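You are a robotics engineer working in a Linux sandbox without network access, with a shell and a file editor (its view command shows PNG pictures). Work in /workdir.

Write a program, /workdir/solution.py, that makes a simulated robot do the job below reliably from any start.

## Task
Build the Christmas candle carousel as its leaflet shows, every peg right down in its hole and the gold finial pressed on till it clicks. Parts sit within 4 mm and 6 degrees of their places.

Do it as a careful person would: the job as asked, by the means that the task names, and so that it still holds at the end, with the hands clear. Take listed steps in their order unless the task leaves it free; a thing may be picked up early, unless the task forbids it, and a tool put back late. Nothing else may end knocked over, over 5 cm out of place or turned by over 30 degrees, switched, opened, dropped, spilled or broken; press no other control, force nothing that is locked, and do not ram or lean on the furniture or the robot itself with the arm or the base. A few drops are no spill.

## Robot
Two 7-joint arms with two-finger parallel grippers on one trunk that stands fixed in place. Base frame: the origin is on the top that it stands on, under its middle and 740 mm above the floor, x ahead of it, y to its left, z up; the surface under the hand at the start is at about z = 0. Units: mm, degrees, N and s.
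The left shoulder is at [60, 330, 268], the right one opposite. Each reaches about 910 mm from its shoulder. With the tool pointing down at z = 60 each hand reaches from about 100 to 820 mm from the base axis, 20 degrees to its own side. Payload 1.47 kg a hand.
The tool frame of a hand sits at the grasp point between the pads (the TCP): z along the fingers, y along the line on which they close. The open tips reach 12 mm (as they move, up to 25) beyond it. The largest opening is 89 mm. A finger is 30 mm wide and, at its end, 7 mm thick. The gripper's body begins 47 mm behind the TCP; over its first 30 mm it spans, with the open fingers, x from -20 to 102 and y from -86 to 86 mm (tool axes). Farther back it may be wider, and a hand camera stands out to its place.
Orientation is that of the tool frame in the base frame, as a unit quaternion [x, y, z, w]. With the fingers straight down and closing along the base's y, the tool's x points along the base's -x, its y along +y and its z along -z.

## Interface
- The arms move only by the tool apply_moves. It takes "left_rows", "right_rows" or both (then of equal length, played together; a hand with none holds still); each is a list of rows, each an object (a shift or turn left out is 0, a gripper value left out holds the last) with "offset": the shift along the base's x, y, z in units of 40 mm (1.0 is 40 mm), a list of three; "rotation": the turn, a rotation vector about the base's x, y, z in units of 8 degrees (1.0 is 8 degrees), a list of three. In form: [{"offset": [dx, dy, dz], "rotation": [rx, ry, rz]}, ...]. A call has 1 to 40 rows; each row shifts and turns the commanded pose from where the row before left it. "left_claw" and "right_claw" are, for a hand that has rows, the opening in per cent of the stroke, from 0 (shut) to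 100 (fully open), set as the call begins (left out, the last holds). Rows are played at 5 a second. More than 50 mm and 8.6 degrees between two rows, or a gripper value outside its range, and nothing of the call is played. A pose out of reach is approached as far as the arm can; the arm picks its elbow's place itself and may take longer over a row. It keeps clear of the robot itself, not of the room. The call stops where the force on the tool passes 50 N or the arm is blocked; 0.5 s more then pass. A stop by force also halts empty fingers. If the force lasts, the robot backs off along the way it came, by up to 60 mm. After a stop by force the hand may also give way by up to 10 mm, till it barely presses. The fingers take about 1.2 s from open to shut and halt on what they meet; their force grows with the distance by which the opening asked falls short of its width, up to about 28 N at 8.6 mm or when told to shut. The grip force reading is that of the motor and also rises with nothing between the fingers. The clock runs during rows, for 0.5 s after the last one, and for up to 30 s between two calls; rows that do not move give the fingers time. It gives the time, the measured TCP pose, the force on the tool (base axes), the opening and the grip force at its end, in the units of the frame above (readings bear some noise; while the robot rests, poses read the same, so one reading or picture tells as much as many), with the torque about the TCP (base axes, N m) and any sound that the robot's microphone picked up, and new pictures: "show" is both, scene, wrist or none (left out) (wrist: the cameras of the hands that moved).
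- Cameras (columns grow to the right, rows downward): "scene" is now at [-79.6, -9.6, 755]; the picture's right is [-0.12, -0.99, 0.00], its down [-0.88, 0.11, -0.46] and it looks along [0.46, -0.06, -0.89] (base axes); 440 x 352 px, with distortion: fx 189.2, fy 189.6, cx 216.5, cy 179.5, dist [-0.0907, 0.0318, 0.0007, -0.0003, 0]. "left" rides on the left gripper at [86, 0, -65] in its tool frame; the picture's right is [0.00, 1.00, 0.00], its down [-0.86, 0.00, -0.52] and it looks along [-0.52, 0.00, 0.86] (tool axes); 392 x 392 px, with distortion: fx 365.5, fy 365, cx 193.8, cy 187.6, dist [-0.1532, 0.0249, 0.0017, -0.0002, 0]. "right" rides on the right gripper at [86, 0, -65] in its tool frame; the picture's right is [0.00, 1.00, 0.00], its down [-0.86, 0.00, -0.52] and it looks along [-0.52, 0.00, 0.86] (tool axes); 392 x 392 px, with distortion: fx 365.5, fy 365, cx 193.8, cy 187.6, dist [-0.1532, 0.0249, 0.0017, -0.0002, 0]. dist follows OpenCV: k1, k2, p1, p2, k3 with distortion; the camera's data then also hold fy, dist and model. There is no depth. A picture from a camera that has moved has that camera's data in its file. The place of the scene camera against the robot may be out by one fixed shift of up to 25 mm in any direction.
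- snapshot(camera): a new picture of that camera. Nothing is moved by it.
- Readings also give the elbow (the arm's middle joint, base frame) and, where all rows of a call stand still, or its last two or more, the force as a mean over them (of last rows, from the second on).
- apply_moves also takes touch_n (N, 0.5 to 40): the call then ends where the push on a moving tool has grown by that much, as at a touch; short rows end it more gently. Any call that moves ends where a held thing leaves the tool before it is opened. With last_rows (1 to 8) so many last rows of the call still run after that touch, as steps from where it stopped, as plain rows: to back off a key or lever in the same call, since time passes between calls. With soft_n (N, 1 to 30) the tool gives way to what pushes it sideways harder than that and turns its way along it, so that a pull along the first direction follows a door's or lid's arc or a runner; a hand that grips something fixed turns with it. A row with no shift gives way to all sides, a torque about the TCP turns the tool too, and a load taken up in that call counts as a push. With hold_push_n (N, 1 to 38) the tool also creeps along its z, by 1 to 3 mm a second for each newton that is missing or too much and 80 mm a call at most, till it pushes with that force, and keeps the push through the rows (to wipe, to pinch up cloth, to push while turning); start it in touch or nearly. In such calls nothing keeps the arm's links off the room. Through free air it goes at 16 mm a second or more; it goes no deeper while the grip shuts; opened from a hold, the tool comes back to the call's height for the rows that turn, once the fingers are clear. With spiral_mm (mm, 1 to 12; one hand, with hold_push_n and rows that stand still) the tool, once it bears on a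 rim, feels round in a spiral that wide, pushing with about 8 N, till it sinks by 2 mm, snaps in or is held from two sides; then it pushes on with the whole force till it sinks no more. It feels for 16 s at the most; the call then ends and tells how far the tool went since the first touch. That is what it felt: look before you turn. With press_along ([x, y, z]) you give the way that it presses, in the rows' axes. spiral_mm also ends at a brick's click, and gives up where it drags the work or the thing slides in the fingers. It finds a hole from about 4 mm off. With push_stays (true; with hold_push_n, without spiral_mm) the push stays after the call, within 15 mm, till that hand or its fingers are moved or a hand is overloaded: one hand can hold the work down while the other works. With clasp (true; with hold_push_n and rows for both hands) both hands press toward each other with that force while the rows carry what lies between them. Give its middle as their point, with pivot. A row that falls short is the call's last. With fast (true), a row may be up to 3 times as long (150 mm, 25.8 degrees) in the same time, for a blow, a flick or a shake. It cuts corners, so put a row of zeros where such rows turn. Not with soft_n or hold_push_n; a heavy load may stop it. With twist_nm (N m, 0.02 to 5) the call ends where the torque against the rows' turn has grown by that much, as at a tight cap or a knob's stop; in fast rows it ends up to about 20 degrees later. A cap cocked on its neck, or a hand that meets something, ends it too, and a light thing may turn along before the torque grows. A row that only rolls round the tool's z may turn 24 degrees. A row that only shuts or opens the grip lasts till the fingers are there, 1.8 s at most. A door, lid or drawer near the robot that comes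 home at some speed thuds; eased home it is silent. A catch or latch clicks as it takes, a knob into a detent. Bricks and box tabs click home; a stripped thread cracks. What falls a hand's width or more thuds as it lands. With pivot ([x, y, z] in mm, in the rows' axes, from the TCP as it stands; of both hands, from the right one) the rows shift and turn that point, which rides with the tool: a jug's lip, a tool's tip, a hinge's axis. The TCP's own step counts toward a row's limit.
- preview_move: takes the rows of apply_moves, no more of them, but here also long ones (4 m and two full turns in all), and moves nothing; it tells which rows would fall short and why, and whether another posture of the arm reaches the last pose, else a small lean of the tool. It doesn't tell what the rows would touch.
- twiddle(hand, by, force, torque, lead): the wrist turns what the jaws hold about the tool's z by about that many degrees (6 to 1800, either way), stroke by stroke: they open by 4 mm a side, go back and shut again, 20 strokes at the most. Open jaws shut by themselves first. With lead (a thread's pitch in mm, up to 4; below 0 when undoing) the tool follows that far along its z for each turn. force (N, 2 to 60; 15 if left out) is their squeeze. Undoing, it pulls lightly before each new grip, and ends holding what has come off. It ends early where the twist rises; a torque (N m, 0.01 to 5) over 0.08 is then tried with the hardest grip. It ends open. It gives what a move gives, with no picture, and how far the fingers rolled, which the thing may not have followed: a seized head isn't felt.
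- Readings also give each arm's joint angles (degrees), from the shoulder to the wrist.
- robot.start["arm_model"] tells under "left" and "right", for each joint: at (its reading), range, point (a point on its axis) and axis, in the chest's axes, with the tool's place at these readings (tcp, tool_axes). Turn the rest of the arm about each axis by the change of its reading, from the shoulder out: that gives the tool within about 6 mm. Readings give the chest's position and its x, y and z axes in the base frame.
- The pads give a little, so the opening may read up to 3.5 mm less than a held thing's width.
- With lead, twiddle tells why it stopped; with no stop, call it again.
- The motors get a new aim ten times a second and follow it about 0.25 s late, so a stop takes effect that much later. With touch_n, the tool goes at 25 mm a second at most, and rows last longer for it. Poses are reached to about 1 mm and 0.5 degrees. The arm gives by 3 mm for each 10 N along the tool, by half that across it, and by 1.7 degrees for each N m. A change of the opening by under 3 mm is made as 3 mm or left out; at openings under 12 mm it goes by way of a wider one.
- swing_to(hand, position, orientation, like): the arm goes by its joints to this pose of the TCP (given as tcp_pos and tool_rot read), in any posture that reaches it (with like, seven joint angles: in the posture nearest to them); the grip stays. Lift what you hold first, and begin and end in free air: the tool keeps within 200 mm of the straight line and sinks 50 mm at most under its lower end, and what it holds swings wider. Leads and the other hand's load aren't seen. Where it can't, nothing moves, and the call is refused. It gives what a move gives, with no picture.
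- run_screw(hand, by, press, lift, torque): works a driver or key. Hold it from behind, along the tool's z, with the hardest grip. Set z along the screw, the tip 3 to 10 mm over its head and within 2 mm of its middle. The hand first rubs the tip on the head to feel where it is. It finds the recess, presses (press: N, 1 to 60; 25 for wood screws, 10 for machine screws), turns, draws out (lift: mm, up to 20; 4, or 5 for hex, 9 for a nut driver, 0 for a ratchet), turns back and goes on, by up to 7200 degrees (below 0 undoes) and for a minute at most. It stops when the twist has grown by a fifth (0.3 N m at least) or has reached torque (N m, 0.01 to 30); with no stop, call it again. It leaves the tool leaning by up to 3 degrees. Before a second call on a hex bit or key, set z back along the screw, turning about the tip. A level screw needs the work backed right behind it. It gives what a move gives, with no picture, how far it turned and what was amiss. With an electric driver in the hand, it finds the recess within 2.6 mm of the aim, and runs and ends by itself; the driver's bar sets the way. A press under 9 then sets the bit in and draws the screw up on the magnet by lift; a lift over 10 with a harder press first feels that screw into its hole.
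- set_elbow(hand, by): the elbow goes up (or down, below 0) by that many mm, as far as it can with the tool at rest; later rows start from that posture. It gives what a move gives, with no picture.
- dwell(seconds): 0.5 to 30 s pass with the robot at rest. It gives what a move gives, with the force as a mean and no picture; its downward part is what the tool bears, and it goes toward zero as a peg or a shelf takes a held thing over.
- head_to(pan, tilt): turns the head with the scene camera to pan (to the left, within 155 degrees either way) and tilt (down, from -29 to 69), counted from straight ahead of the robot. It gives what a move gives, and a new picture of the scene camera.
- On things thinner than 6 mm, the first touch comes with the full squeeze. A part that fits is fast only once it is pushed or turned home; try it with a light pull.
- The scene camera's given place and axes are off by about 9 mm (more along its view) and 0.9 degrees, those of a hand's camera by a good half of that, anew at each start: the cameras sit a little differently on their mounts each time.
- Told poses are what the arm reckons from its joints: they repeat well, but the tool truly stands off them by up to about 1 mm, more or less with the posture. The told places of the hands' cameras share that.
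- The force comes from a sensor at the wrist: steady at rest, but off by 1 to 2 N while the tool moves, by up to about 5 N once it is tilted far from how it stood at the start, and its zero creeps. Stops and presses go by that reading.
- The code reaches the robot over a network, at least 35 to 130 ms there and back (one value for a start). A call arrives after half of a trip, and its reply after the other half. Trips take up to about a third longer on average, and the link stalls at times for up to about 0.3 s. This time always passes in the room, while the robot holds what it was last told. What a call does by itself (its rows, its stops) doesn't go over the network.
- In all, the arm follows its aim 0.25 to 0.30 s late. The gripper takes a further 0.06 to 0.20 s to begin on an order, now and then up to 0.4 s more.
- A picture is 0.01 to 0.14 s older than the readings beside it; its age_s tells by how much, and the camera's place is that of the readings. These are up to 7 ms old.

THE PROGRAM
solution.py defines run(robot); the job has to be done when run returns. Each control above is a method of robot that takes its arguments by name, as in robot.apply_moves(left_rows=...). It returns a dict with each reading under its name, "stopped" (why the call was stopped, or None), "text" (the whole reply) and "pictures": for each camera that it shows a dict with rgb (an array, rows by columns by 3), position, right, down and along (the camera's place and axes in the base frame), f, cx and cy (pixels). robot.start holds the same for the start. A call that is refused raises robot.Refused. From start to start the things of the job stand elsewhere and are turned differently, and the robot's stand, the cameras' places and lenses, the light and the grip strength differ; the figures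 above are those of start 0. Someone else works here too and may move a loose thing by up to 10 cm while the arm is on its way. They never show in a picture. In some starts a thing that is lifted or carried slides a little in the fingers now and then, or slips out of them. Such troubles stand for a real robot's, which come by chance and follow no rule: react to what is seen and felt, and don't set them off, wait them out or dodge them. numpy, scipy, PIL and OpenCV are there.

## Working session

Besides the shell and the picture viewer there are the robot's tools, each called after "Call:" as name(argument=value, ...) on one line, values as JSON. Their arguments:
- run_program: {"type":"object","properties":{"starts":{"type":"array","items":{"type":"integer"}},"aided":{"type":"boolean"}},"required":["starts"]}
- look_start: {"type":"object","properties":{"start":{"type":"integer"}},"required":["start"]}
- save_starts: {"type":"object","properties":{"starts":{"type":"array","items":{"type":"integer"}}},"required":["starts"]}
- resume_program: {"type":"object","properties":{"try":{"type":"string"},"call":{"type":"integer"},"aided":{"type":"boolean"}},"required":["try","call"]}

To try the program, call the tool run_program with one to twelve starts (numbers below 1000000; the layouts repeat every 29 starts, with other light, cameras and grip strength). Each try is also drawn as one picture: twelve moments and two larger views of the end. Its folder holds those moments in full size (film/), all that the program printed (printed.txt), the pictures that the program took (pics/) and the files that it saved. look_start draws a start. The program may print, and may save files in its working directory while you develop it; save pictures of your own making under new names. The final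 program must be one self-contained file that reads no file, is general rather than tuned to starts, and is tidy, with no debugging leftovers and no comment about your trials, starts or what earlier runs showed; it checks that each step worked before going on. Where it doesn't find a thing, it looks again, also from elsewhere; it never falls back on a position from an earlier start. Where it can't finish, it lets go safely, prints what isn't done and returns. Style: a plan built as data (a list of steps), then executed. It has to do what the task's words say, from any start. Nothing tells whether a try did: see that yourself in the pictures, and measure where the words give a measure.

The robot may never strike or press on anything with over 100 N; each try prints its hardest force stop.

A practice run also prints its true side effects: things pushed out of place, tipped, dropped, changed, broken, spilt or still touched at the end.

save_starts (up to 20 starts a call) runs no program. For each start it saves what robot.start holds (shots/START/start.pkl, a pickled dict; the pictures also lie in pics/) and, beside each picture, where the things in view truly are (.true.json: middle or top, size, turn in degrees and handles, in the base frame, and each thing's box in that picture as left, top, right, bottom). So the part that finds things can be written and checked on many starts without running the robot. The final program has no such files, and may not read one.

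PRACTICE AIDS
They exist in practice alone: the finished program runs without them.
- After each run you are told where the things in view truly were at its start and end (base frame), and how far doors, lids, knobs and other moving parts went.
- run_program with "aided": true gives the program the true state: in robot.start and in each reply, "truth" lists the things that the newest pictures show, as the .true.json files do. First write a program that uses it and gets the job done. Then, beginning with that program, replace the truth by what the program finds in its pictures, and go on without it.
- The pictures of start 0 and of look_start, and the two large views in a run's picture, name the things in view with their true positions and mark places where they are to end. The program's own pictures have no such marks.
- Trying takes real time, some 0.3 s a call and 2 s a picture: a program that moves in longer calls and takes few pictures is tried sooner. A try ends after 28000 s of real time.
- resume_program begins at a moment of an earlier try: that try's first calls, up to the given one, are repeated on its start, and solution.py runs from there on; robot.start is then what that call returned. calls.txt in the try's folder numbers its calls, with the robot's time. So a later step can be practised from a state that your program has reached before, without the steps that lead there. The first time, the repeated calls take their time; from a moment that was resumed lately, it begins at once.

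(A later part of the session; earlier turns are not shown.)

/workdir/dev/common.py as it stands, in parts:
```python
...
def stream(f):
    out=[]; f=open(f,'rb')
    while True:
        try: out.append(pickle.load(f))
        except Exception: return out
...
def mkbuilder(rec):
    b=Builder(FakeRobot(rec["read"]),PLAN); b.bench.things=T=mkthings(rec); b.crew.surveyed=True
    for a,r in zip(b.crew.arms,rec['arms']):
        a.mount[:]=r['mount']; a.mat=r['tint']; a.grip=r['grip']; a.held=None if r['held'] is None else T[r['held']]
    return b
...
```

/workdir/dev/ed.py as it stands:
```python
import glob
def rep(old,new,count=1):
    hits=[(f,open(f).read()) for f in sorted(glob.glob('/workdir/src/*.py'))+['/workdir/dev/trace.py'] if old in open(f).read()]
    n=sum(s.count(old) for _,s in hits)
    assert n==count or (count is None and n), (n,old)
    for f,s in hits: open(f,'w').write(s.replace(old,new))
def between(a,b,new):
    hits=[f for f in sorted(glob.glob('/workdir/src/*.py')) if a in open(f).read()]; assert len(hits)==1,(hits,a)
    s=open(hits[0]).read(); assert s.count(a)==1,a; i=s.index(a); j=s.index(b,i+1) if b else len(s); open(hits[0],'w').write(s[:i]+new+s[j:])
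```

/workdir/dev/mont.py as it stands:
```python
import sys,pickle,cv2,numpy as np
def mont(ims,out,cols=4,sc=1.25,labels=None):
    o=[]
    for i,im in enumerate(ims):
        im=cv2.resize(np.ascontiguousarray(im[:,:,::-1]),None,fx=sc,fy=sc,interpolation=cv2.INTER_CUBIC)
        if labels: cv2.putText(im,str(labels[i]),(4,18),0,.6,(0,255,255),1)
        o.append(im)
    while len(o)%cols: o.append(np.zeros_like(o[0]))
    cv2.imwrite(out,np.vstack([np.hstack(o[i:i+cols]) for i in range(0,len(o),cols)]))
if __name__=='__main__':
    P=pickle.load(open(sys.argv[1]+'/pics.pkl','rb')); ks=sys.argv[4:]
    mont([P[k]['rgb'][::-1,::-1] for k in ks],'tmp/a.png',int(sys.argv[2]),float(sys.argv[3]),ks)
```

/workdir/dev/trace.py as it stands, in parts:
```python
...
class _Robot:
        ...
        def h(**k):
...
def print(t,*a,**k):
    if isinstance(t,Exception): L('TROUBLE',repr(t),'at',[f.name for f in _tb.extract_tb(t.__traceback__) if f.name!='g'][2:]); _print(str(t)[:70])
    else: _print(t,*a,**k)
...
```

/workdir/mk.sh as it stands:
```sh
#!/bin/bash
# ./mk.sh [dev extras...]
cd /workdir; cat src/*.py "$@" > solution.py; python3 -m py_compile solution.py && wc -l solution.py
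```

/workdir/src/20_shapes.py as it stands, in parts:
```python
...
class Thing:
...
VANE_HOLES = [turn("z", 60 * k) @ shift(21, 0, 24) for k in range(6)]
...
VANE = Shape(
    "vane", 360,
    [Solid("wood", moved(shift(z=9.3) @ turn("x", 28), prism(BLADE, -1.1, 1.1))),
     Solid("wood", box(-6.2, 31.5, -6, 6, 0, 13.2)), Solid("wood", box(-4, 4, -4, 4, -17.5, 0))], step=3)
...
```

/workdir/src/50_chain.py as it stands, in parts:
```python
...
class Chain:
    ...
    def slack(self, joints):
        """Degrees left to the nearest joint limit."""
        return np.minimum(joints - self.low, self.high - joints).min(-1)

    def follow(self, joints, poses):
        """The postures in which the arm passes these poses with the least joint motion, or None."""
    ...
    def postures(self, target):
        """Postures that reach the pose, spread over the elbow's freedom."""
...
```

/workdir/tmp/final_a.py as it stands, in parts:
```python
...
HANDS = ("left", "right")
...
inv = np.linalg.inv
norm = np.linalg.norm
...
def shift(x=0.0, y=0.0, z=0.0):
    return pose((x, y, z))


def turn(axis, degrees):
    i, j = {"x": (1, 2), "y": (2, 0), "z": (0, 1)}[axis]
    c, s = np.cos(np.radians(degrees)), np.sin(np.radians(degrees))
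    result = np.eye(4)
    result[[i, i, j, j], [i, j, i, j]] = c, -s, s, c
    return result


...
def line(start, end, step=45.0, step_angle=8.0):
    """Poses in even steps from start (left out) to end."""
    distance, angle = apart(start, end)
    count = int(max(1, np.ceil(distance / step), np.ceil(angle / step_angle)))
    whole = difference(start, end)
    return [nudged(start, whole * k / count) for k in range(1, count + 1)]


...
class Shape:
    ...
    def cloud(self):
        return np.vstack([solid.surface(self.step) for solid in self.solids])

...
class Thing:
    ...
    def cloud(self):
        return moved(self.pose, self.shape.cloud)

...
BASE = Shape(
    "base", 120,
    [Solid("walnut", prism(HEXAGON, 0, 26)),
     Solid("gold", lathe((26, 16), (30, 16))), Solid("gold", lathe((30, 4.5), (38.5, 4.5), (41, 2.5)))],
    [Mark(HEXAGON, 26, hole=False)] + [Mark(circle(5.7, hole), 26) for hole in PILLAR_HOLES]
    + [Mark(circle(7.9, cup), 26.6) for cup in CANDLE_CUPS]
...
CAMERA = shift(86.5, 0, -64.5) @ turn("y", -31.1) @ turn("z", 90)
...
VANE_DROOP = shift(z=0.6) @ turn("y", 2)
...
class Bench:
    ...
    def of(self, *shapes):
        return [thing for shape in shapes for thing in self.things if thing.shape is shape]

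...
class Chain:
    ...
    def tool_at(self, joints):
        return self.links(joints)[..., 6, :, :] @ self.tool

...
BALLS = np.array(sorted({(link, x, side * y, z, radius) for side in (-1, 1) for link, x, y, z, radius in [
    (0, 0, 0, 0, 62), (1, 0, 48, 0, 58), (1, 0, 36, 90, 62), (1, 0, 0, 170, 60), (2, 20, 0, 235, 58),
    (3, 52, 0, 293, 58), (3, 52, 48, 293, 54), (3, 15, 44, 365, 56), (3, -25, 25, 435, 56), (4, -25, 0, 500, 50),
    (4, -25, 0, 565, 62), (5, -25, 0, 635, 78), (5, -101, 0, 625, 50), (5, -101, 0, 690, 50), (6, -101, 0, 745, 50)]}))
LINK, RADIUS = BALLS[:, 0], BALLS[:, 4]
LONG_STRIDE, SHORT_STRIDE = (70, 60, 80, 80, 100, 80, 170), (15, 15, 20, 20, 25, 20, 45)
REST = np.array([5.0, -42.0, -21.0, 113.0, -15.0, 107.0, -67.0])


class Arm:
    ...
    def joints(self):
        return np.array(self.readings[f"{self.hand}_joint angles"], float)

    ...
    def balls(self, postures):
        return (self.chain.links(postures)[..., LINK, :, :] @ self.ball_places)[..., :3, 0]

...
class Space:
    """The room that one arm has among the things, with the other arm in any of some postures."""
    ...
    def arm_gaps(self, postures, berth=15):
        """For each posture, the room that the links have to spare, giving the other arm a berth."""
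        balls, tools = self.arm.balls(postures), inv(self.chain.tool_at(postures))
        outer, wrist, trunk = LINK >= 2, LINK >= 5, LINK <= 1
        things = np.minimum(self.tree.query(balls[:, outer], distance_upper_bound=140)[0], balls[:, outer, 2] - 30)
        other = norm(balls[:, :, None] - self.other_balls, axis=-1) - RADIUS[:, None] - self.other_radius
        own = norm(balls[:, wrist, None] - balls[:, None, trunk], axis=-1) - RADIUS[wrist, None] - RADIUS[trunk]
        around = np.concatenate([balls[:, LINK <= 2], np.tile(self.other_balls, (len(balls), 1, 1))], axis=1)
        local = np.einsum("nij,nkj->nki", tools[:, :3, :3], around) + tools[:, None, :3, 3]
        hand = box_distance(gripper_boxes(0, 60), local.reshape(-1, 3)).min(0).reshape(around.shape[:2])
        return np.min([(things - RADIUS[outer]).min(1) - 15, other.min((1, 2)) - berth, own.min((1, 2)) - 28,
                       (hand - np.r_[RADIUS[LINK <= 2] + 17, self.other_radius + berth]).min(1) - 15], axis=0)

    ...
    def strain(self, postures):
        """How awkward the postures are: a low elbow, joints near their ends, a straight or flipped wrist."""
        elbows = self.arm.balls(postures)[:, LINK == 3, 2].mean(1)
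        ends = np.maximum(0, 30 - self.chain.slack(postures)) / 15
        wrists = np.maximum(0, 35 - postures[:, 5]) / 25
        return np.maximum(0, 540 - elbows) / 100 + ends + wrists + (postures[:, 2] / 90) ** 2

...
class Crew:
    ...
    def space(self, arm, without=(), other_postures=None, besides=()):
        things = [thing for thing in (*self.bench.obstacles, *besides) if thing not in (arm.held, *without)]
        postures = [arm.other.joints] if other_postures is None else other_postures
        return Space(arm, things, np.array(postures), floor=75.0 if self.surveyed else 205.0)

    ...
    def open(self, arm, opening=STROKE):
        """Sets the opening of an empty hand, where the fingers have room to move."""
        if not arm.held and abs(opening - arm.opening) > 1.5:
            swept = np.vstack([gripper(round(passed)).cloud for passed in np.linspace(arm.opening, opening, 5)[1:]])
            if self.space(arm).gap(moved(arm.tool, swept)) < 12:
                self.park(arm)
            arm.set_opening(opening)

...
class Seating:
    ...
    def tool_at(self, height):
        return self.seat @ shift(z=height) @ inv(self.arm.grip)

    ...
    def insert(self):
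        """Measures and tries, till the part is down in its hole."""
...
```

```bash
cd /workdir && sed -n 60,100p dev/common.py; sed -n 200,222p src/20_shapes.py; cat > dev/t60.py <<'E'
exec(open('/workdir/dev/common.py').read())
rec=stream('runs/033_start120/states.pkl')[-1]
b=mkbuilder(rec); arm=b.crew.arms[1]
q=np.array([-116.0, -89.9, -0.7, 137.2, 35.5, 153.5, 63.1])
print(arm.chain.tool_at(q)[:3,3])
hub=shift(300,-163,190)@turn('z',-20)
pts=np.vstack([Thing(VANE,hub@h@VANE_DROOP).cloud for h in VANE_HOLES])
B=arm.balls(q[None])[0]
for ball,c in zip(BALLS,B):
    if ball[0]<4: print(ball,c.round(0),round(norm(pts-c,axis=1).min()-ball[4],1))
print(b.crew.space(arm).strain(q[None]))
E
python3 dev/t60.py
```

```text
def mkbuilder(rec):
    b=Builder(FakeRobot(rec["read"]),PLAN); b.bench.things=T=mkthings(rec); b.crew.surveyed=True
    for a,r in zip(b.crew.arms,rec['arms']):
        a.mount[:]=r['mount']; a.mat=r['tint']; a.grip=r['grip']; a.held=None if r['held'] is None else T[r['held']]
    return b
class Run:
    def __init__(s,name):
        s.dir=glob.glob(f'/workdir/runs/{name}')[0]; s.looks={r['n']:r for r in stream(s.dir+'/looks.pkl')}; s.states=stream(s.dir+'/states.pkl')
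        s.mounts=[a['mount'] for a in s.states[-1]['arms']]; s.tints=[None,None]; s.tints=[s.view(min(n for n,r in s.looks.items() if r['hand']==h)).mat for h in HANDS]
    def view(s,n):
        r=s.looks[n]; b=mkbuilder(r); i=HANDS.index(r['hand']); a=b.crew.arms[i]; p=dict(r['pic']); p['rgb']=cv2.imdecode(p['rgb'],1)
        v=View(p,s.mounts[i],a.in_front(a.tool),s.tints[i]); v.n=n; v.hand=r['hand']; v.tool=a.tool; v.b=b; v.where=r['where']; return v
    def state(s,call): return mkbuilder([r for r in s.states if r['call']<=call][-1])
class KinRobot(FakeRobot):
    """kinematics only"""
    def __init__(s,b): s.b=b; s.n=0
    def _set(s,a,q):
        T=a.chain.tool_at(q); s.n+=1
        return {a.hand+'_joint angles':list(q),a.hand+'_tcp_pos':T[:3,3],a.hand+'_tool_rot':Rotation.from_matrix(T[:3,:3]).as_quat(),'stopped':None}
    def swing_to(s,hand,like,**k): return s._set(s.b.crew.arms[HANDS.index(hand)],np.array(like))
    def apply_moves(s,**k):
        a=s.b.crew.arms[0 if 'left_rows' in k else 1]; T=a.chain.tool_at(a.joints); P=[]
        for r in k[a.hand+'_rows']: T=nudged(T,np.r_[np.array(r['offset'])*40,np.array(r['rotation'])*8]); P.append(T)
        path=a.chain.follow(a.joints,P); out=s._set(a,a.joints if path is None else path[-1])
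        if a.hand+'_claw' in k: out[a.hand+'_gripper_width']=max(10,k[a.hand+'_claw']*.89)
        return out
def kin(b):
    r=KinRobot(b)
    for a in b.crew.arms: a.robot=r; a.look=lambda:None; a.readings.update(r._set(a,a.joints))
    b.crew.gauge=lambda *a:True; b.last_look=lambda *a:None
    return r
def edge_support(view,thing,others):
    e=Edges(view,thing,[o for o in others if o is not thing],thing.pose,np.zeros(6),5); return (e.support,e.count) if e.count>=8 else (0.,0)
    "leaflet", 360,
    [Solid("paper", np.array([(x, y, z) for x, z in ((0, 0), (106, 290), (212, 0)) for y in (-210.0, 210.0)]))],
    step=10)
POST = Shape(
    "post", 360,
    [Solid("black", lathe((0, 50), (85, 50))), Solid("black", box(-130, 72, -32, 32, 80, 100)),
     Solid("black", np.vstack([prism(circle(26, (-10, 0)), 95), prism(circle(26, (-160, 0)), 720)])),
     Solid("black", box(-200, -50, -70, 70, 700, 860))], step=12)
# An arm's foot, with the berth that the robot's own control gives it.
COLUMN = Shape(
    "column", 360,
    [Solid("white", lathe((29.5, 61), (33, 67.5), (39, 69.5), (88, 69.5), corners=48) + (15, 0, 0)),
     Solid("white", lathe((88, 66), (150, 66)) + (7, 0, 0)), Solid("white", lathe((150, 62), (240, 62))),
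     Solid("white", lathe((0, 65), (29.5, 55)))], step=7)
BEYOND = Shape("what lies beyond the mat", 360, [Solid("black", box(0, 150, -900, 900, 0, 300))], step=25)


@lru_cache(maxsize=None)
def envelope(radius):
    return Shape("room for the carousel", 0, [Solid("black", lathe((0, radius), (240, radius)))], step=12)


STORED = {PILLAR: (STAND, [shift(x, 26, 7.2) for x in (-105, -35, 35)]),
[ 209.94 -255.44  378.  ]
[ 0  0  0  0 62] [  60. -330.  268.] 116.1
[  1   0 -48   0  58] [  17. -309.  268.] 147.2
[  1   0 -36  90  62] [  67. -233.  268.] 79.4
[  1   0   0 170  60] [ 135. -177.  268.] 10.7
[ 1  0 36 90 62] [ 132. -265.  268.] 29.8
[ 1  0 48  0 58] [ 103. -351.  268.] 97.3
[  2  20   0 235  58] [ 163. -119.  288.] 5.5
[  3 -25 -25 435  56] [ 141. -101.  474.] 192.6
[  3 -25  25 435  56] [ 186. -123.  474.] 186.7
[  3  15 -44 365  56] [135. -71. 397.] 128.6
[  3  15  44 365  56] [ 215. -110.  398.] 114.5
[  3  52 -48 293  54] [145. -45. 321.] 77.7
[  3  52   0 293  58] [188. -66. 321.] 56.0
[  3  52  48 293  54] [231. -87. 322.] 44.7
[1.9]
```

```bash
cd /workdir && cat > dev/t61.py <<'E'
exec(open('/workdir/dev/common.py').read())
for d in sorted(glob.glob('runs/033_*')+glob.glob('runs/026_*')+glob.glob('runs/025_*')):
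    out=[]; j2=0; st=0
    for r in stream(d+'/looks.pkl'):
        b=mkbuilder(r); arm=b.crew.arms[HANDS.index(r['hand'])]
        if not b.bench.of(BASE): continue
        B=arm.balls(arm.joints[None])[0]; sel=(BALLS[:,3]>100)&(LINK<=3)
        j2=max(j2,abs(arm.joints[1]))
        best=(99,'')
        for t in b.bench.obstacles:
            if t is arm.held or norm(B[sel]-t.centre,axis=1).min()>t.shape.radius+110: continue
            g=(norm(t.cloud[:,None]-B[sel],axis=-1)-RADIUS[sel]).min()
            best=min(best,(round(g),t.shape.name))
        if best[0]<45: out.append((*best,r['where'].split('/')[-3],round(arm.joints[1])))
    print(d[5:],'j2max',round(j2),len(out),sorted(out)[:3])
E
time python3 dev/t61.py
```

```text
025_start100 j2max 91 0 []
025_start101 j2max 88 0 []Traceback (most recent call last):
  File "/workdir/dev/t61.py", line 14, in <module>
    if best[0]<45: out.append((*best,r['where'].split('/')[-3],round(arm.joints[1])))
                                     ~~~~~~~~~~~~~~~~~~~~~^^^^
IndexError: list index out of range

real	0m3.673s
user	0m3.260s
sys	0m0.183s
```

```bash
cd /workdir && sed -i "s#r\['where'\].split('/')\[-3\]#r['where'][-32:]#" dev/t61.py && time python3 dev/t61.py | cut -c1-230
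```

```text
025_start100 j2max 91 0 []
025_start101 j2max 88 0 []
025_start75 j2max 89 5 [(22, 'post', 'approach/look', -49), (22, 'post', 'seat/insert/post_onlooker', -47), (44, 'post', 'seat/looks_right/look', -71)]
025_start76 j2max 80 2 [(31, 'what lies beyond the mat', 'seat/looks_right/look', -72), (31, 'what lies beyond the mat', 'st_onlooker/close_view/view_from', -72)]
025_start77 j2max 91 0 []
025_start87 j2max 90 0 []
025_start89 j2max 93 0 []
025_start92 j2max 92 1 [(41, 'what lies beyond the mat', '_of/inspect/close_view/view_from', -39)]
025_start96 j2max 88 1 [(28, 'what lies beyond the mat', 'audit/look_at_carousel/view_from', -49)]
025_start98 j2max 91 1 [(41, 'what lies beyond the mat', 'new/inspect/close_view/view_from', -49)]
026_start116 j2max 90 0 []
026_start117 j2max 69 5 [(30, 'what lies beyond the mat', 'new/inspect/close_view/view_from', -45), (33, 'what lies beyond the mat', 'new/inspect/close_view/view_from', -46), (39, 'what lies beyond the mat', 'seat/looks_right/look
026_start118 j2max 91 0 []
026_start119 j2max 81 1 [(37, 'what lies beyond the mat', 'audit/look_at_carousel/view_from', -81)]
026_start120 j2max 92 0 []
026_start121 j2max 91 0 []
026_start122 j2max 93 0 []
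026_start123 j2max 83 0 []
026_start124 j2max 97 2 [(42, 'what lies beyond the mat', 'seat/looks_right/look', -97), (42, 'what lies beyond the mat', 'st_onlooker/close_view/view_from', -97)]
026_start125 j2max 90 1 [(41, 'post', 'audit/look_at_carousel/view_from', -90)]
033_start120 j2max 92 0 []
033_start307 j2max 89 0 []
033_start323 j2max 92 0 []
033_start327 j2max 97 0 []
033_start335 j2max 90 0 []
033_start366 j2max 77 0 []
033_start367 j2max 87 0 []
033_start386 j2max 90 4 [(22, 'what lies beyond the mat', 'seat/looks_right/look', -50), (22, 'what lies beyond the mat', 'st_onlooker/close_view/view_from', -50), (38, 'post', 'take/get_hold/last_look', -47)]
033_start388 j2max 92 1 [(41, 'what lies beyond the mat', 'new/inspect/close_view/view_from', -48)]
033_start406 j2max 90 0 []
real	0m21.055s
user	0m19.052s
sys	0m0.730s
```

```bash
cd /workdir && cat >> dev/t60.py <<'E'
T=arm.chain.tool_at(q); C=T@CAMERA; print('cam',C[:3,3],C[:3,2])
hinge=np.array([305,-207,243.])
for d in (230,270,320):
    C2=C.copy(); C2[:3,3]=hinge-d*C[:3,2]; T2=C2@inv(CAMERA); print(d,'to go',(T2-T)[:3,3])
    p=arm.chain.follow(q,line(T,T2,25.))
    def gap(q):
        B=arm.balls(q[None])[0]; return [round(float(norm(pts-c,axis=1).min()-b[4]),1) for b,c in zip(BALLS,B) if b[0]<3 and b[3]>100]
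    if p is not None: print('   followed',p[-1],gap(p[-1]))
    F=arm.chain.postures(T2); F=F[(arm.chain.slack(F)>7)&(np.abs(F-q).max(1)<40)]
    for f in F: print('     ',f,gap(f))
E
python3 dev/t60.py | tail -n +17; cat src/50_chain.py | sed -n 1,105p
```

```text
cam [ 117.55 -309.49  391.61] [ 0.75  0.44 -0.49]
230 to go [ 14.75   1.02 -35.58]
   followed [-118.13  -97.14    0.91  143.91   37.96  154.24   62.88] [1.0, -24.7]
      [-141.23  -96.23    0.76  139.31   18.48  165.45   25.  ] [-24.6, -19.2]
      [-140.29  -96.26    0.67  139.48   19.66  165.15   27.  ] [-23.3, -17.7]
      [-139.33  -96.29    0.58  139.65   20.83  164.82   29.  ] [-22.2, -15.8]
      [-138.35  -96.33    0.5   139.83   21.99  164.46   31.  ] [-20.9, -16.3]
      [-137.35  -96.37    0.43  140.03   23.13  164.08   33.  ] [-19.7, -18.2]
      [-136.32  -96.41    0.38  140.23   24.26  163.68   35.  ] [-18.4, -20.0]
      [-135.26  -96.46    0.33  140.44   25.38  163.24   37.  ] [-16.9, -21.8]
      [-134.18  -96.51    0.29  140.65   26.49  162.78   39.  ] [-15.2, -23.4]
      [-133.07  -96.56    0.26  140.88   27.58  162.28   41.  ] [-13.3, -24.8]
      [-131.92  -96.62    0.25  141.12   28.65  161.75   43.  ] [-11.2, -26.2]
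      [-130.74  -96.67    0.25  141.36   29.7   161.19   45.  ] [-8.8, -27.4]
      [-129.52  -96.73    0.26  141.61   30.74  160.59   47.  ] [-6.3, -28.3]
      [-128.26  -96.79    0.28  141.87   31.75  159.96   49.  ] [-3.8, -29.0]
      [-126.96  -96.85    0.32  142.13   32.74  159.29   51.  ] [-1.0, -29.5]
      [-125.61  -96.92    0.38  142.41   33.7   158.57   53.  ] [-1.4, -29.7]
      [-124.22  -96.98    0.45  142.69   34.64  157.82   55.  ] [-1.8, -29.7]
      [-122.77  -97.04    0.54  142.97   35.55  157.02   57.  ] [-1.8, -29.4]
      [-121.28  -97.1     0.64  143.26   36.43  156.18   59.  ] [-1.3, -28.6]
      [-119.73  -97.16    0.76  143.56   37.28  155.29   61.  ] [-0.4, -27.3]
      [-118.12  -97.22    0.9   143.87   38.1   154.35   63.  ] [1.0, -25.0]
      [-116.45  -97.28    1.06  144.17   38.88  153.36   65.  ] [2.8, -21.5]
      [-114.72  -97.32    1.23  144.49   39.62  152.31   67.  ] [5.0, -17.2]
      [-112.92  -97.37    1.42  144.81   40.32  151.22   69.  ] [7.8, -12.1]
      [-111.06  -97.41    1.63  145.13   40.97  150.06   71.  ] [11.1, -6.2]
      [-109.12  -97.44    1.86  145.46   41.58  148.85   73.  ] [14.9, 0.3]
      [-107.11  -97.46    2.1   145.79   42.15  147.59   75.  ] [19.3, 7.4]
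      [-105.03  -97.47    2.36  146.12   42.66  146.26   77.  ] [24.1, 14.9]
      [-102.88  -97.47    2.63  146.46   43.12  144.88   79.  ] [29.4, 22.8]
      [-100.65  -97.45    2.91  146.79   43.52  143.43   81.  ] [35.1, 31.1]
      [-98.35 -97.43   3.21 147.14  43.87 141.93  83.  ] [41.2, 39.8]
      [-95.97 -97.38   3.52 147.48  44.16 140.38  85.  ] [47.7, 48.8]
      [-93.52 -97.32   3.84 147.82  44.38 138.76  87.  ] [54.5, 58.1]
      [-91.   -97.24   4.16 148.17  44.54 137.1   89.  ] [61.6, 67.7]
      [-88.41 -97.15   4.49 148.51  44.64 135.39  91.  ] [69.1, 77.6]
      [-85.75 -97.03   4.81 148.86  44.67 133.63  93.  ] [76.8, 87.7]
      [-83.04 -96.89   5.13 149.21  44.63 131.83  95.  ] [84.8, 97.9]
      [-80.26 -96.74   5.45 149.55  44.52 129.99  97.  ] [92.9, 108.4]
      [-77.44 -96.56   5.75 149.9   44.35 128.13  99.  ] [101.3, 119.0]
270 to go [-15.29 -16.63 -15.92]
   followed [-114.11  -89.86   -0.91  141.21   31.8   149.4    60.49] [13.3, 9.0]
      [-138.63  -88.68    0.55  137.49   16.46  159.5    25.  ] [-1.4, 12.2]
      [-137.48  -88.71    0.41  137.63   17.47  159.16   27.  ] [0.1, 10.7]
      [-136.31  -88.74    0.27  137.79   18.47  158.81   29.  ] [1.7, 9.2]
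      [-135.12  -88.78    0.14  137.95   19.45  158.43   31.  ] [3.2, 7.9]
      [-133.9   -88.82    0.02  138.12   20.42  158.02   33.  ] [4.9, 6.7]
      [-132.67  -88.87   -0.1   138.3    21.38  157.59   35.  ] [6.4, 5.6]
      [-131.4   -88.91   -0.21  138.49   22.33  157.13   37.  ] [8.1, 4.6]
      [-130.12  -88.97   -0.32  138.68   23.25  156.64   39.  ] [10.0, 3.7]
      [-128.8   -89.03   -0.41  138.88   24.16  156.13   41.  ] [9.6, 2.9]
      [-127.45  -89.09   -0.5   139.09   25.05  155.58   43.  ] [8.6, 2.2]
      [-126.07  -89.16   -0.59  139.31   25.92  155.     45.  ] [7.8, 1.6]
      [-124.66  -89.23   -0.66  139.53   26.76  154.39   47.  ] [7.3, 1.2]
      [-123.22  -89.31   -0.73  139.76   27.59  153.75   49.  ] [7.0, 1.0]
      [-121.73  -89.38   -0.79  139.99   28.39  153.08   51.  ] [7.1, 1.3]
      [-120.21  -89.47   -0.84  140.23   29.16  152.37   53.  ] [7.7, 2.0]
      [-118.65  -89.55   -0.88  140.48   29.91  151.63   55.  ] [8.6, 3.2]
      [-117.05  -89.64   -0.91  140.73   30.63  150.85   57.  ] [9.9, 4.8]
      [-115.41  -89.74   -0.94  140.99   31.32  150.03   59.  ] [11.7, 7.1]
      [-113.72  -89.83   -0.95  141.25   31.98  149.18   61.  ] [13.9, 9.9]
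      [-111.99  -89.93   -0.96  141.52   32.61  148.29   63.  ] [16.4, 13.4]
      [-110.21  -90.03   -0.95  141.79   33.2   147.36   65.  ] [19.3, 17.4]
      [-108.39  -90.13   -0.94  142.06   33.76  146.39   67.  ] [22.6, 22.0]
      [-106.51  -90.23   -0.92  142.34   34.28  145.39   69.  ] [26.4, 27.1]
      [-104.59  -90.34   -0.89  142.62   34.75  144.34   71.  ] [30.5, 32.7]
      [-102.61  -90.44   -0.85  142.91   35.19  143.26   73.  ] [35.1, 38.7]
      [-100.59  -90.54   -0.8   143.19   35.59  142.14   75.  ] [39.9, 45.0]
      [-98.51 -90.65  -0.74 143.48  35.94 140.98  77.  ] [45.2, 51.8]
      [-96.38 -90.75  -0.68 143.78  36.25 139.78  79.  ] [50.7, 58.9]
      [-94.21 -90.86  -0.61 144.07  36.51 138.55  81.  ] [56.4, 66.3]
      [-91.98 -90.96  -0.54 144.37  36.73 137.28  83.  ] [62.5, 74.0]
      [-89.7  -91.06  -0.45 144.66  36.89 135.98  85.  ] [68.7, 82.0]
      [-87.38 -91.15  -0.37 144.96  37.01 134.65  87.  ] [75.2, 90.2]
      [-85.   -91.25  -0.28 145.26  37.07 133.29  89.  ] [82.0, 98.6]
      [-82.59 -91.34  -0.19 145.56  37.09 131.9   91.  ] [88.9, 107.2]
      [-80.13 -91.42  -0.09 145.86  37.05 130.5   93.  ] [95.9, 115.9]
      [-77.63 -91.51   0.   146.16  36.96 129.07  95.  ] [103.1, 124.8]
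320 to go [-52.83 -38.69   8.65]
   followed [-109.74  -80.92   -4.06  136.88   25.03  144.67   58.11] [36.6, 49.0]
      [-135.67  -79.09   -0.45  133.91   13.9   153.27   25.  ] [27.6, 47.2]
      [-134.28  -79.14   -0.7   134.04   14.71  152.94   27.  ] [29.5, 45.9]
      [-132.87  -79.19   -0.95  134.17   15.51  152.59   29.  ] [31.3, 44.7]
      [-131.45  -79.25   -1.2   134.31   16.29  152.21   31.  ] [32.6, 43.5]
      [-130.    -79.32   -1.44  134.45   17.06  151.82   33.  ] [31.3, 42.4]
      [-128.53  -79.39   -1.68  134.6    17.81  151.4    35.  ] [30.1, 41.4]
      [-127.05  -79.48   -1.92  134.76   18.55  150.95   37.  ] [29.2, 40.5]
      [-125.54  -79.57   -2.15  134.92   19.27  150.49   39.  ] [28.6, 39.7]
      [-124.01  -79.67   -2.38  135.09   19.97  150.     41.  ] [28.0, 39.2]
      [-122.45  -79.78   -2.61  135.27   20.65  149.48   43.  ] [27.8, 39.1]
      [-120.87  -79.89   -2.83  135.45   21.32  148.94   45.  ] [27.9, 39.2]
      [-119.27  -80.02   -3.04  135.64   21.96  148.38   47.  ] [28.3, 39.6]
      [-117.64  -80.16   -3.26  135.83   22.58  147.79   49.  ] [29.0, 40.5]
      [-115.98  -80.3    -3.47  136.02   23.18  147.17   51.  ] [30.1, 41.7]
      [-114.29  -80.45   -3.67  136.22   23.75  146.53   53.  ] [31.5, 43.2]
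      [-112.57  -80.61   -3.87  136.43   24.3   145.87   55.  ] [33.2, 45.1]
      [-110.83  -80.78   -4.06  136.64   24.83  145.18   57.  ] [35.2, 47.5]
      [-109.05  -80.96   -4.25  136.85   25.32  144.46   59.  ] [37.6, 50.3]
      [-107.25  -81.15   -4.43  137.07   25.79  143.72   61.  ] [40.2, 53.4]
      [-105.41  -81.35   -4.6   137.29   26.23  142.95   63.  ] [43.2, 56.9]
      [-103.54  -81.56   -4.77  137.51   26.64  142.15   65.  ] [46.4, 60.8]
      [-101.64  -81.77   -4.93  137.74   27.02  141.34   67.  ] [50.0, 65.1]
      [-99.71 -82.    -5.08 137.97  27.37 140.49  69.  ] [53.9, 69.7]
      [-97.75 -82.23  -5.23 138.2   27.69 139.63  71.  ] [58.1, 74.7]
      [-95.75 -82.47  -5.37 138.43  27.97 138.74  73.  ] [62.5, 80.0]
      [-93.72 -82.73  -5.5  138.67  28.22 137.83  75.  ] [67.2, 85.7]
      [-91.66 -82.98  -5.63 138.91  28.43 136.89  77.  ] [72.1, 91.5]
      [-89.57 -83.25  -5.75 139.15  28.61 135.94  79.  ] [77.2, 97.7]
      [-87.45 -83.53  -5.85 139.39  28.75 134.97  81.  ] [82.5, 104.1]
      [-85.3  -83.81  -5.96 139.63  28.86 133.98  83.  ] [88.0, 110.6]
      [-83.12 -84.1   -6.05 139.87  28.92 132.97  85.  ] [93.7, 117.4]
      [-80.91 -84.39  -6.13 140.11  28.95 131.95  87.  ] [99.5, 124.4]
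      [-78.68 -84.7   -6.21 140.35  28.95 130.91  89.  ] [105.4, 131.5]
      [-76.41 -85.01  -6.28 140.6   28.9  129.86  91.  ] [111.5, 138.7]


# ---------------------------------------------------------------- arm kinematics

LEAST_ELBOW_BEND = 34.0


class Chain:
    """The seven joints of an arm: a ball shoulder, an elbow and a wrist with an offset last axis."""

    def __init__(self, model, chest):
        self.home = np.array(model["at"], float)
        self.low, self.high = np.array(model["range"], float).T
        self.low[3] = max(self.low[3], LEAST_ELBOW_BEND)
        self.axes = unit(np.array(model["axis"], float))
        self.points = np.array(model["point"], float) + chest
        axes = Rotation.from_matrix(np.array(model["tool_axes"]).T).as_matrix()
        self.tool = pose(np.array(model["tcp"]) + chest, axes)
        self.cross = np.cross(np.eye(3), self.axes[:, None])
        self.cross_twice = self.cross @ self.cross

    def _joint(self, index, radians):
        sine, cosine = np.sin(radians)[..., None, None], np.cos(radians)[..., None, None]
        change = sine * self.cross[index] + (1 - cosine) * self.cross_twice[index]
        result = np.tile(np.eye(4), np.shape(radians) + (1, 1))
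        result[..., :3, :3] += change
        result[..., :3, 3] = -(change @ self.points[index][..., None])[..., 0]
        return result

    def links(self, joints):
        """How each link has moved from the home posture."""
        result = self._joint(slice(None), np.radians(joints - self.home))
        for k in range(1, 7):
            result[..., k, :, :] = result[..., k - 1, :, :] @ result[..., k, :, :]
        return result

    def tool_at(self, joints):
        return self.links(joints)[..., 6, :, :] @ self.tool

    def slack(self, joints):
        """Degrees left to the nearest joint limit."""
        return np.minimum(joints - self.low, self.high - joints).min(-1)

    def follow(self, joints, poses):
        """The postures in which the arm passes these poses with the least joint motion, or None."""
        path = []
        for target in poses:
            before = joints
            for _ in range(8):
                links = self.links(joints)
                tool = links[6] @ self.tool
                change = target[:3, :3] @ tool[:3, :3].T
                twist = (change - change.T)[[2, 0, 1], [1, 2, 0]] / 2
                error = np.r_[(target[:3, 3] - tool[:3, 3]) / 300, twist]
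                if norm(error) < 0.004:
                    break
                axes = np.einsum("kij,kj->ki", links[:, :3, :3], self.axes)
                points = np.einsum("kij,kj->ki", links[:, :3, :3], self.points) + links[:, :3, 3]
                jacobian = np.c_[np.cross(axes, tool[:3, 3] - points) / 300, axes].T
                gram = jacobian @ jacobian.T + 1e-4 * np.eye(6)
                joints = joints + np.degrees(jacobian.T @ np.linalg.solve(gram, error))
            else:
                return None
            if np.abs(joints - before).max() > 40:
                return None
            path.append(joints)

    def postures(self, target):
        """Postures that reach the pose, spread over the elbow's freedom."""
        shoulder, elbow, wrist = self.points[[0, 3, 4]]
        last = np.radians(np.arange(self.low[6], self.high[6], 2.0) - self.home[6])
        rest = target @ inv(self.tool) @ self._joint(6, -last)
        reach = norm(rest[:, :3, :3] @ wrist + rest[:, :3, 3] - shoulder, axis=1)
        fore, upper = wrist - elbow, shoulder - elbow
        cosine = (fore @ fore + upper @ upper - reach ** 2) / (2 * norm(fore) * norm(upper))
        folded = self._angle(3, fore, upper)
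        with np.errstate(invalid="ignore"):
            bend = folded - np.sign(folded) * np.arccos(cosine)
            undone = self._joint(3, -bend)
            seen = np.einsum("nji,nj->ni", rest[:, :3, :3], shoulder - rest[:, :3, 3]) - wrist
            found = []
            for fifth, sixth in self._two_angles(4, seen, undone[:, :3, :3] @ shoulder + undone[:, :3, 3] - wrist):
                ball = (rest @ self._joint(5, -sixth) @ self._joint(4, -fifth) @ undone)[:, :3, :3]
                for first, second in self._two_angles(0, self.axes[2], ball @ self.axes[2]):
                    roll = (self._joint(1, -second) @ self._joint(0, -first))[:, :3, :3] @ ball
                    third = self._angle(2, self.axes[1], roll @ self.axes[1])
                    found.append(np.c_[first, second, third, bend, fifth, sixth, last])
        found = wrap(np.degrees(np.vstack(found)) + self.home)
        found = found[np.isfinite(found).all(1)]
        return found[self.slack(found) > 0]

    def _angle(self, index, start, end):
        """The turn about a joint's axis that takes start towards end."""
        axis = self.axes[index]
        return np.arctan2(np.cross(start, end) @ axis, (start * end).sum(-1) - (start @ axis) * (end @ axis))

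    def _two_angles(self, index, start, end):
        """Both pairs of turns about two joints at right angles that take start to end."""
        outer, inner = self.axes[index], self.axes[index + 1]
        start, end = np.broadcast_arrays(unit(start), unit(end))
        a, b = (end @ outer)[:, None], (start @ inner)[:, None]
        for sign in (1, -1):
            middle = a * outer + b * inner + sign * np.sqrt(1 - a * a - b * b) * np.cross(outer, inner)
            yield self._angle(index, middle, end), self._angle(index + 1, start, middle)
```

```bash
cd /workdir && cp -r src src_bak7 && cat > tmp/p30.py <<'E'
import sys; sys.path.insert(0,'/workdir/dev')
from ed import *
rep('''LINK, RADIUS = BALLS[:, 0], BALLS[:, 4]
''','''LINK, RADIUS = BALLS[:, 0], BALLS[:, 4]
# How far the balls keep from things. The upper arm, when it lies level, is at the very height of the vanes.
KEEP_OFF = RADIUS + np.where(LINK <= 2, 40, 15)
''')
rep("outer, wrist, trunk = LINK >= 2, LINK >= 5, LINK <= 1","outer, wrist, trunk = BALLS[:, 3] > 100, LINK >= 5, LINK <= 1")
rep("(things - RADIUS[outer]).min(1) - 15,","(things - KEEP_OFF[outer]).min(1),")
E
python3 tmp/p30.py && cat > dev/t62.py <<'E'
exec(open('/workdir/dev/common.py').read())
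rec=stream('runs/033_start120/states.pkl')[-1]
b=mkbuilder(rec); arm=b.crew.arms[1]
hub=shift(300,-163,190)@turn('z',-20)
sp=Space(arm,[Thing(VANE,hub@h@VANE_DROOP) for h in VANE_HOLES]+b.bench.fixtures,np.array([REST]),75)
print(sp.arm_gaps(np.array([[-116.0, -89.9, -0.7, 137.2, 35.5, 153.5, 63.1],[-110.21,-90.03,-0.95,141.79,33.2,147.36,65],[-94.21,-90.86,-0.61,144.07,36.51,138.55,81],REST])))
n=bad=0
for d in sorted(glob.glob('runs/033_*'))[:5]:
    for r in stream(d+'/looks.pkl')[20::2]:
        b=mkbuilder(r); a=b.crew.arms[HANDS.index(r['hand'])]; sp=b.crew.space(a)
        B=a.balls(a.joints[None])[0]; sel=(BALLS[:,3]>100)&(LINK<=2)
        g=(sp.tree.query(B[sel])[0]-KEEP_OFF[sel]).min(); n+=1
        if g<0: bad+=1; print(d,r['n'],g,a.joints)
print(n,bad)
E
python3 dev/t62.py; ./mk.sh dev/trace.py
```

```text
[-34.49 -22.6    3.52 149.57]
347 0
3061 solution.py
```

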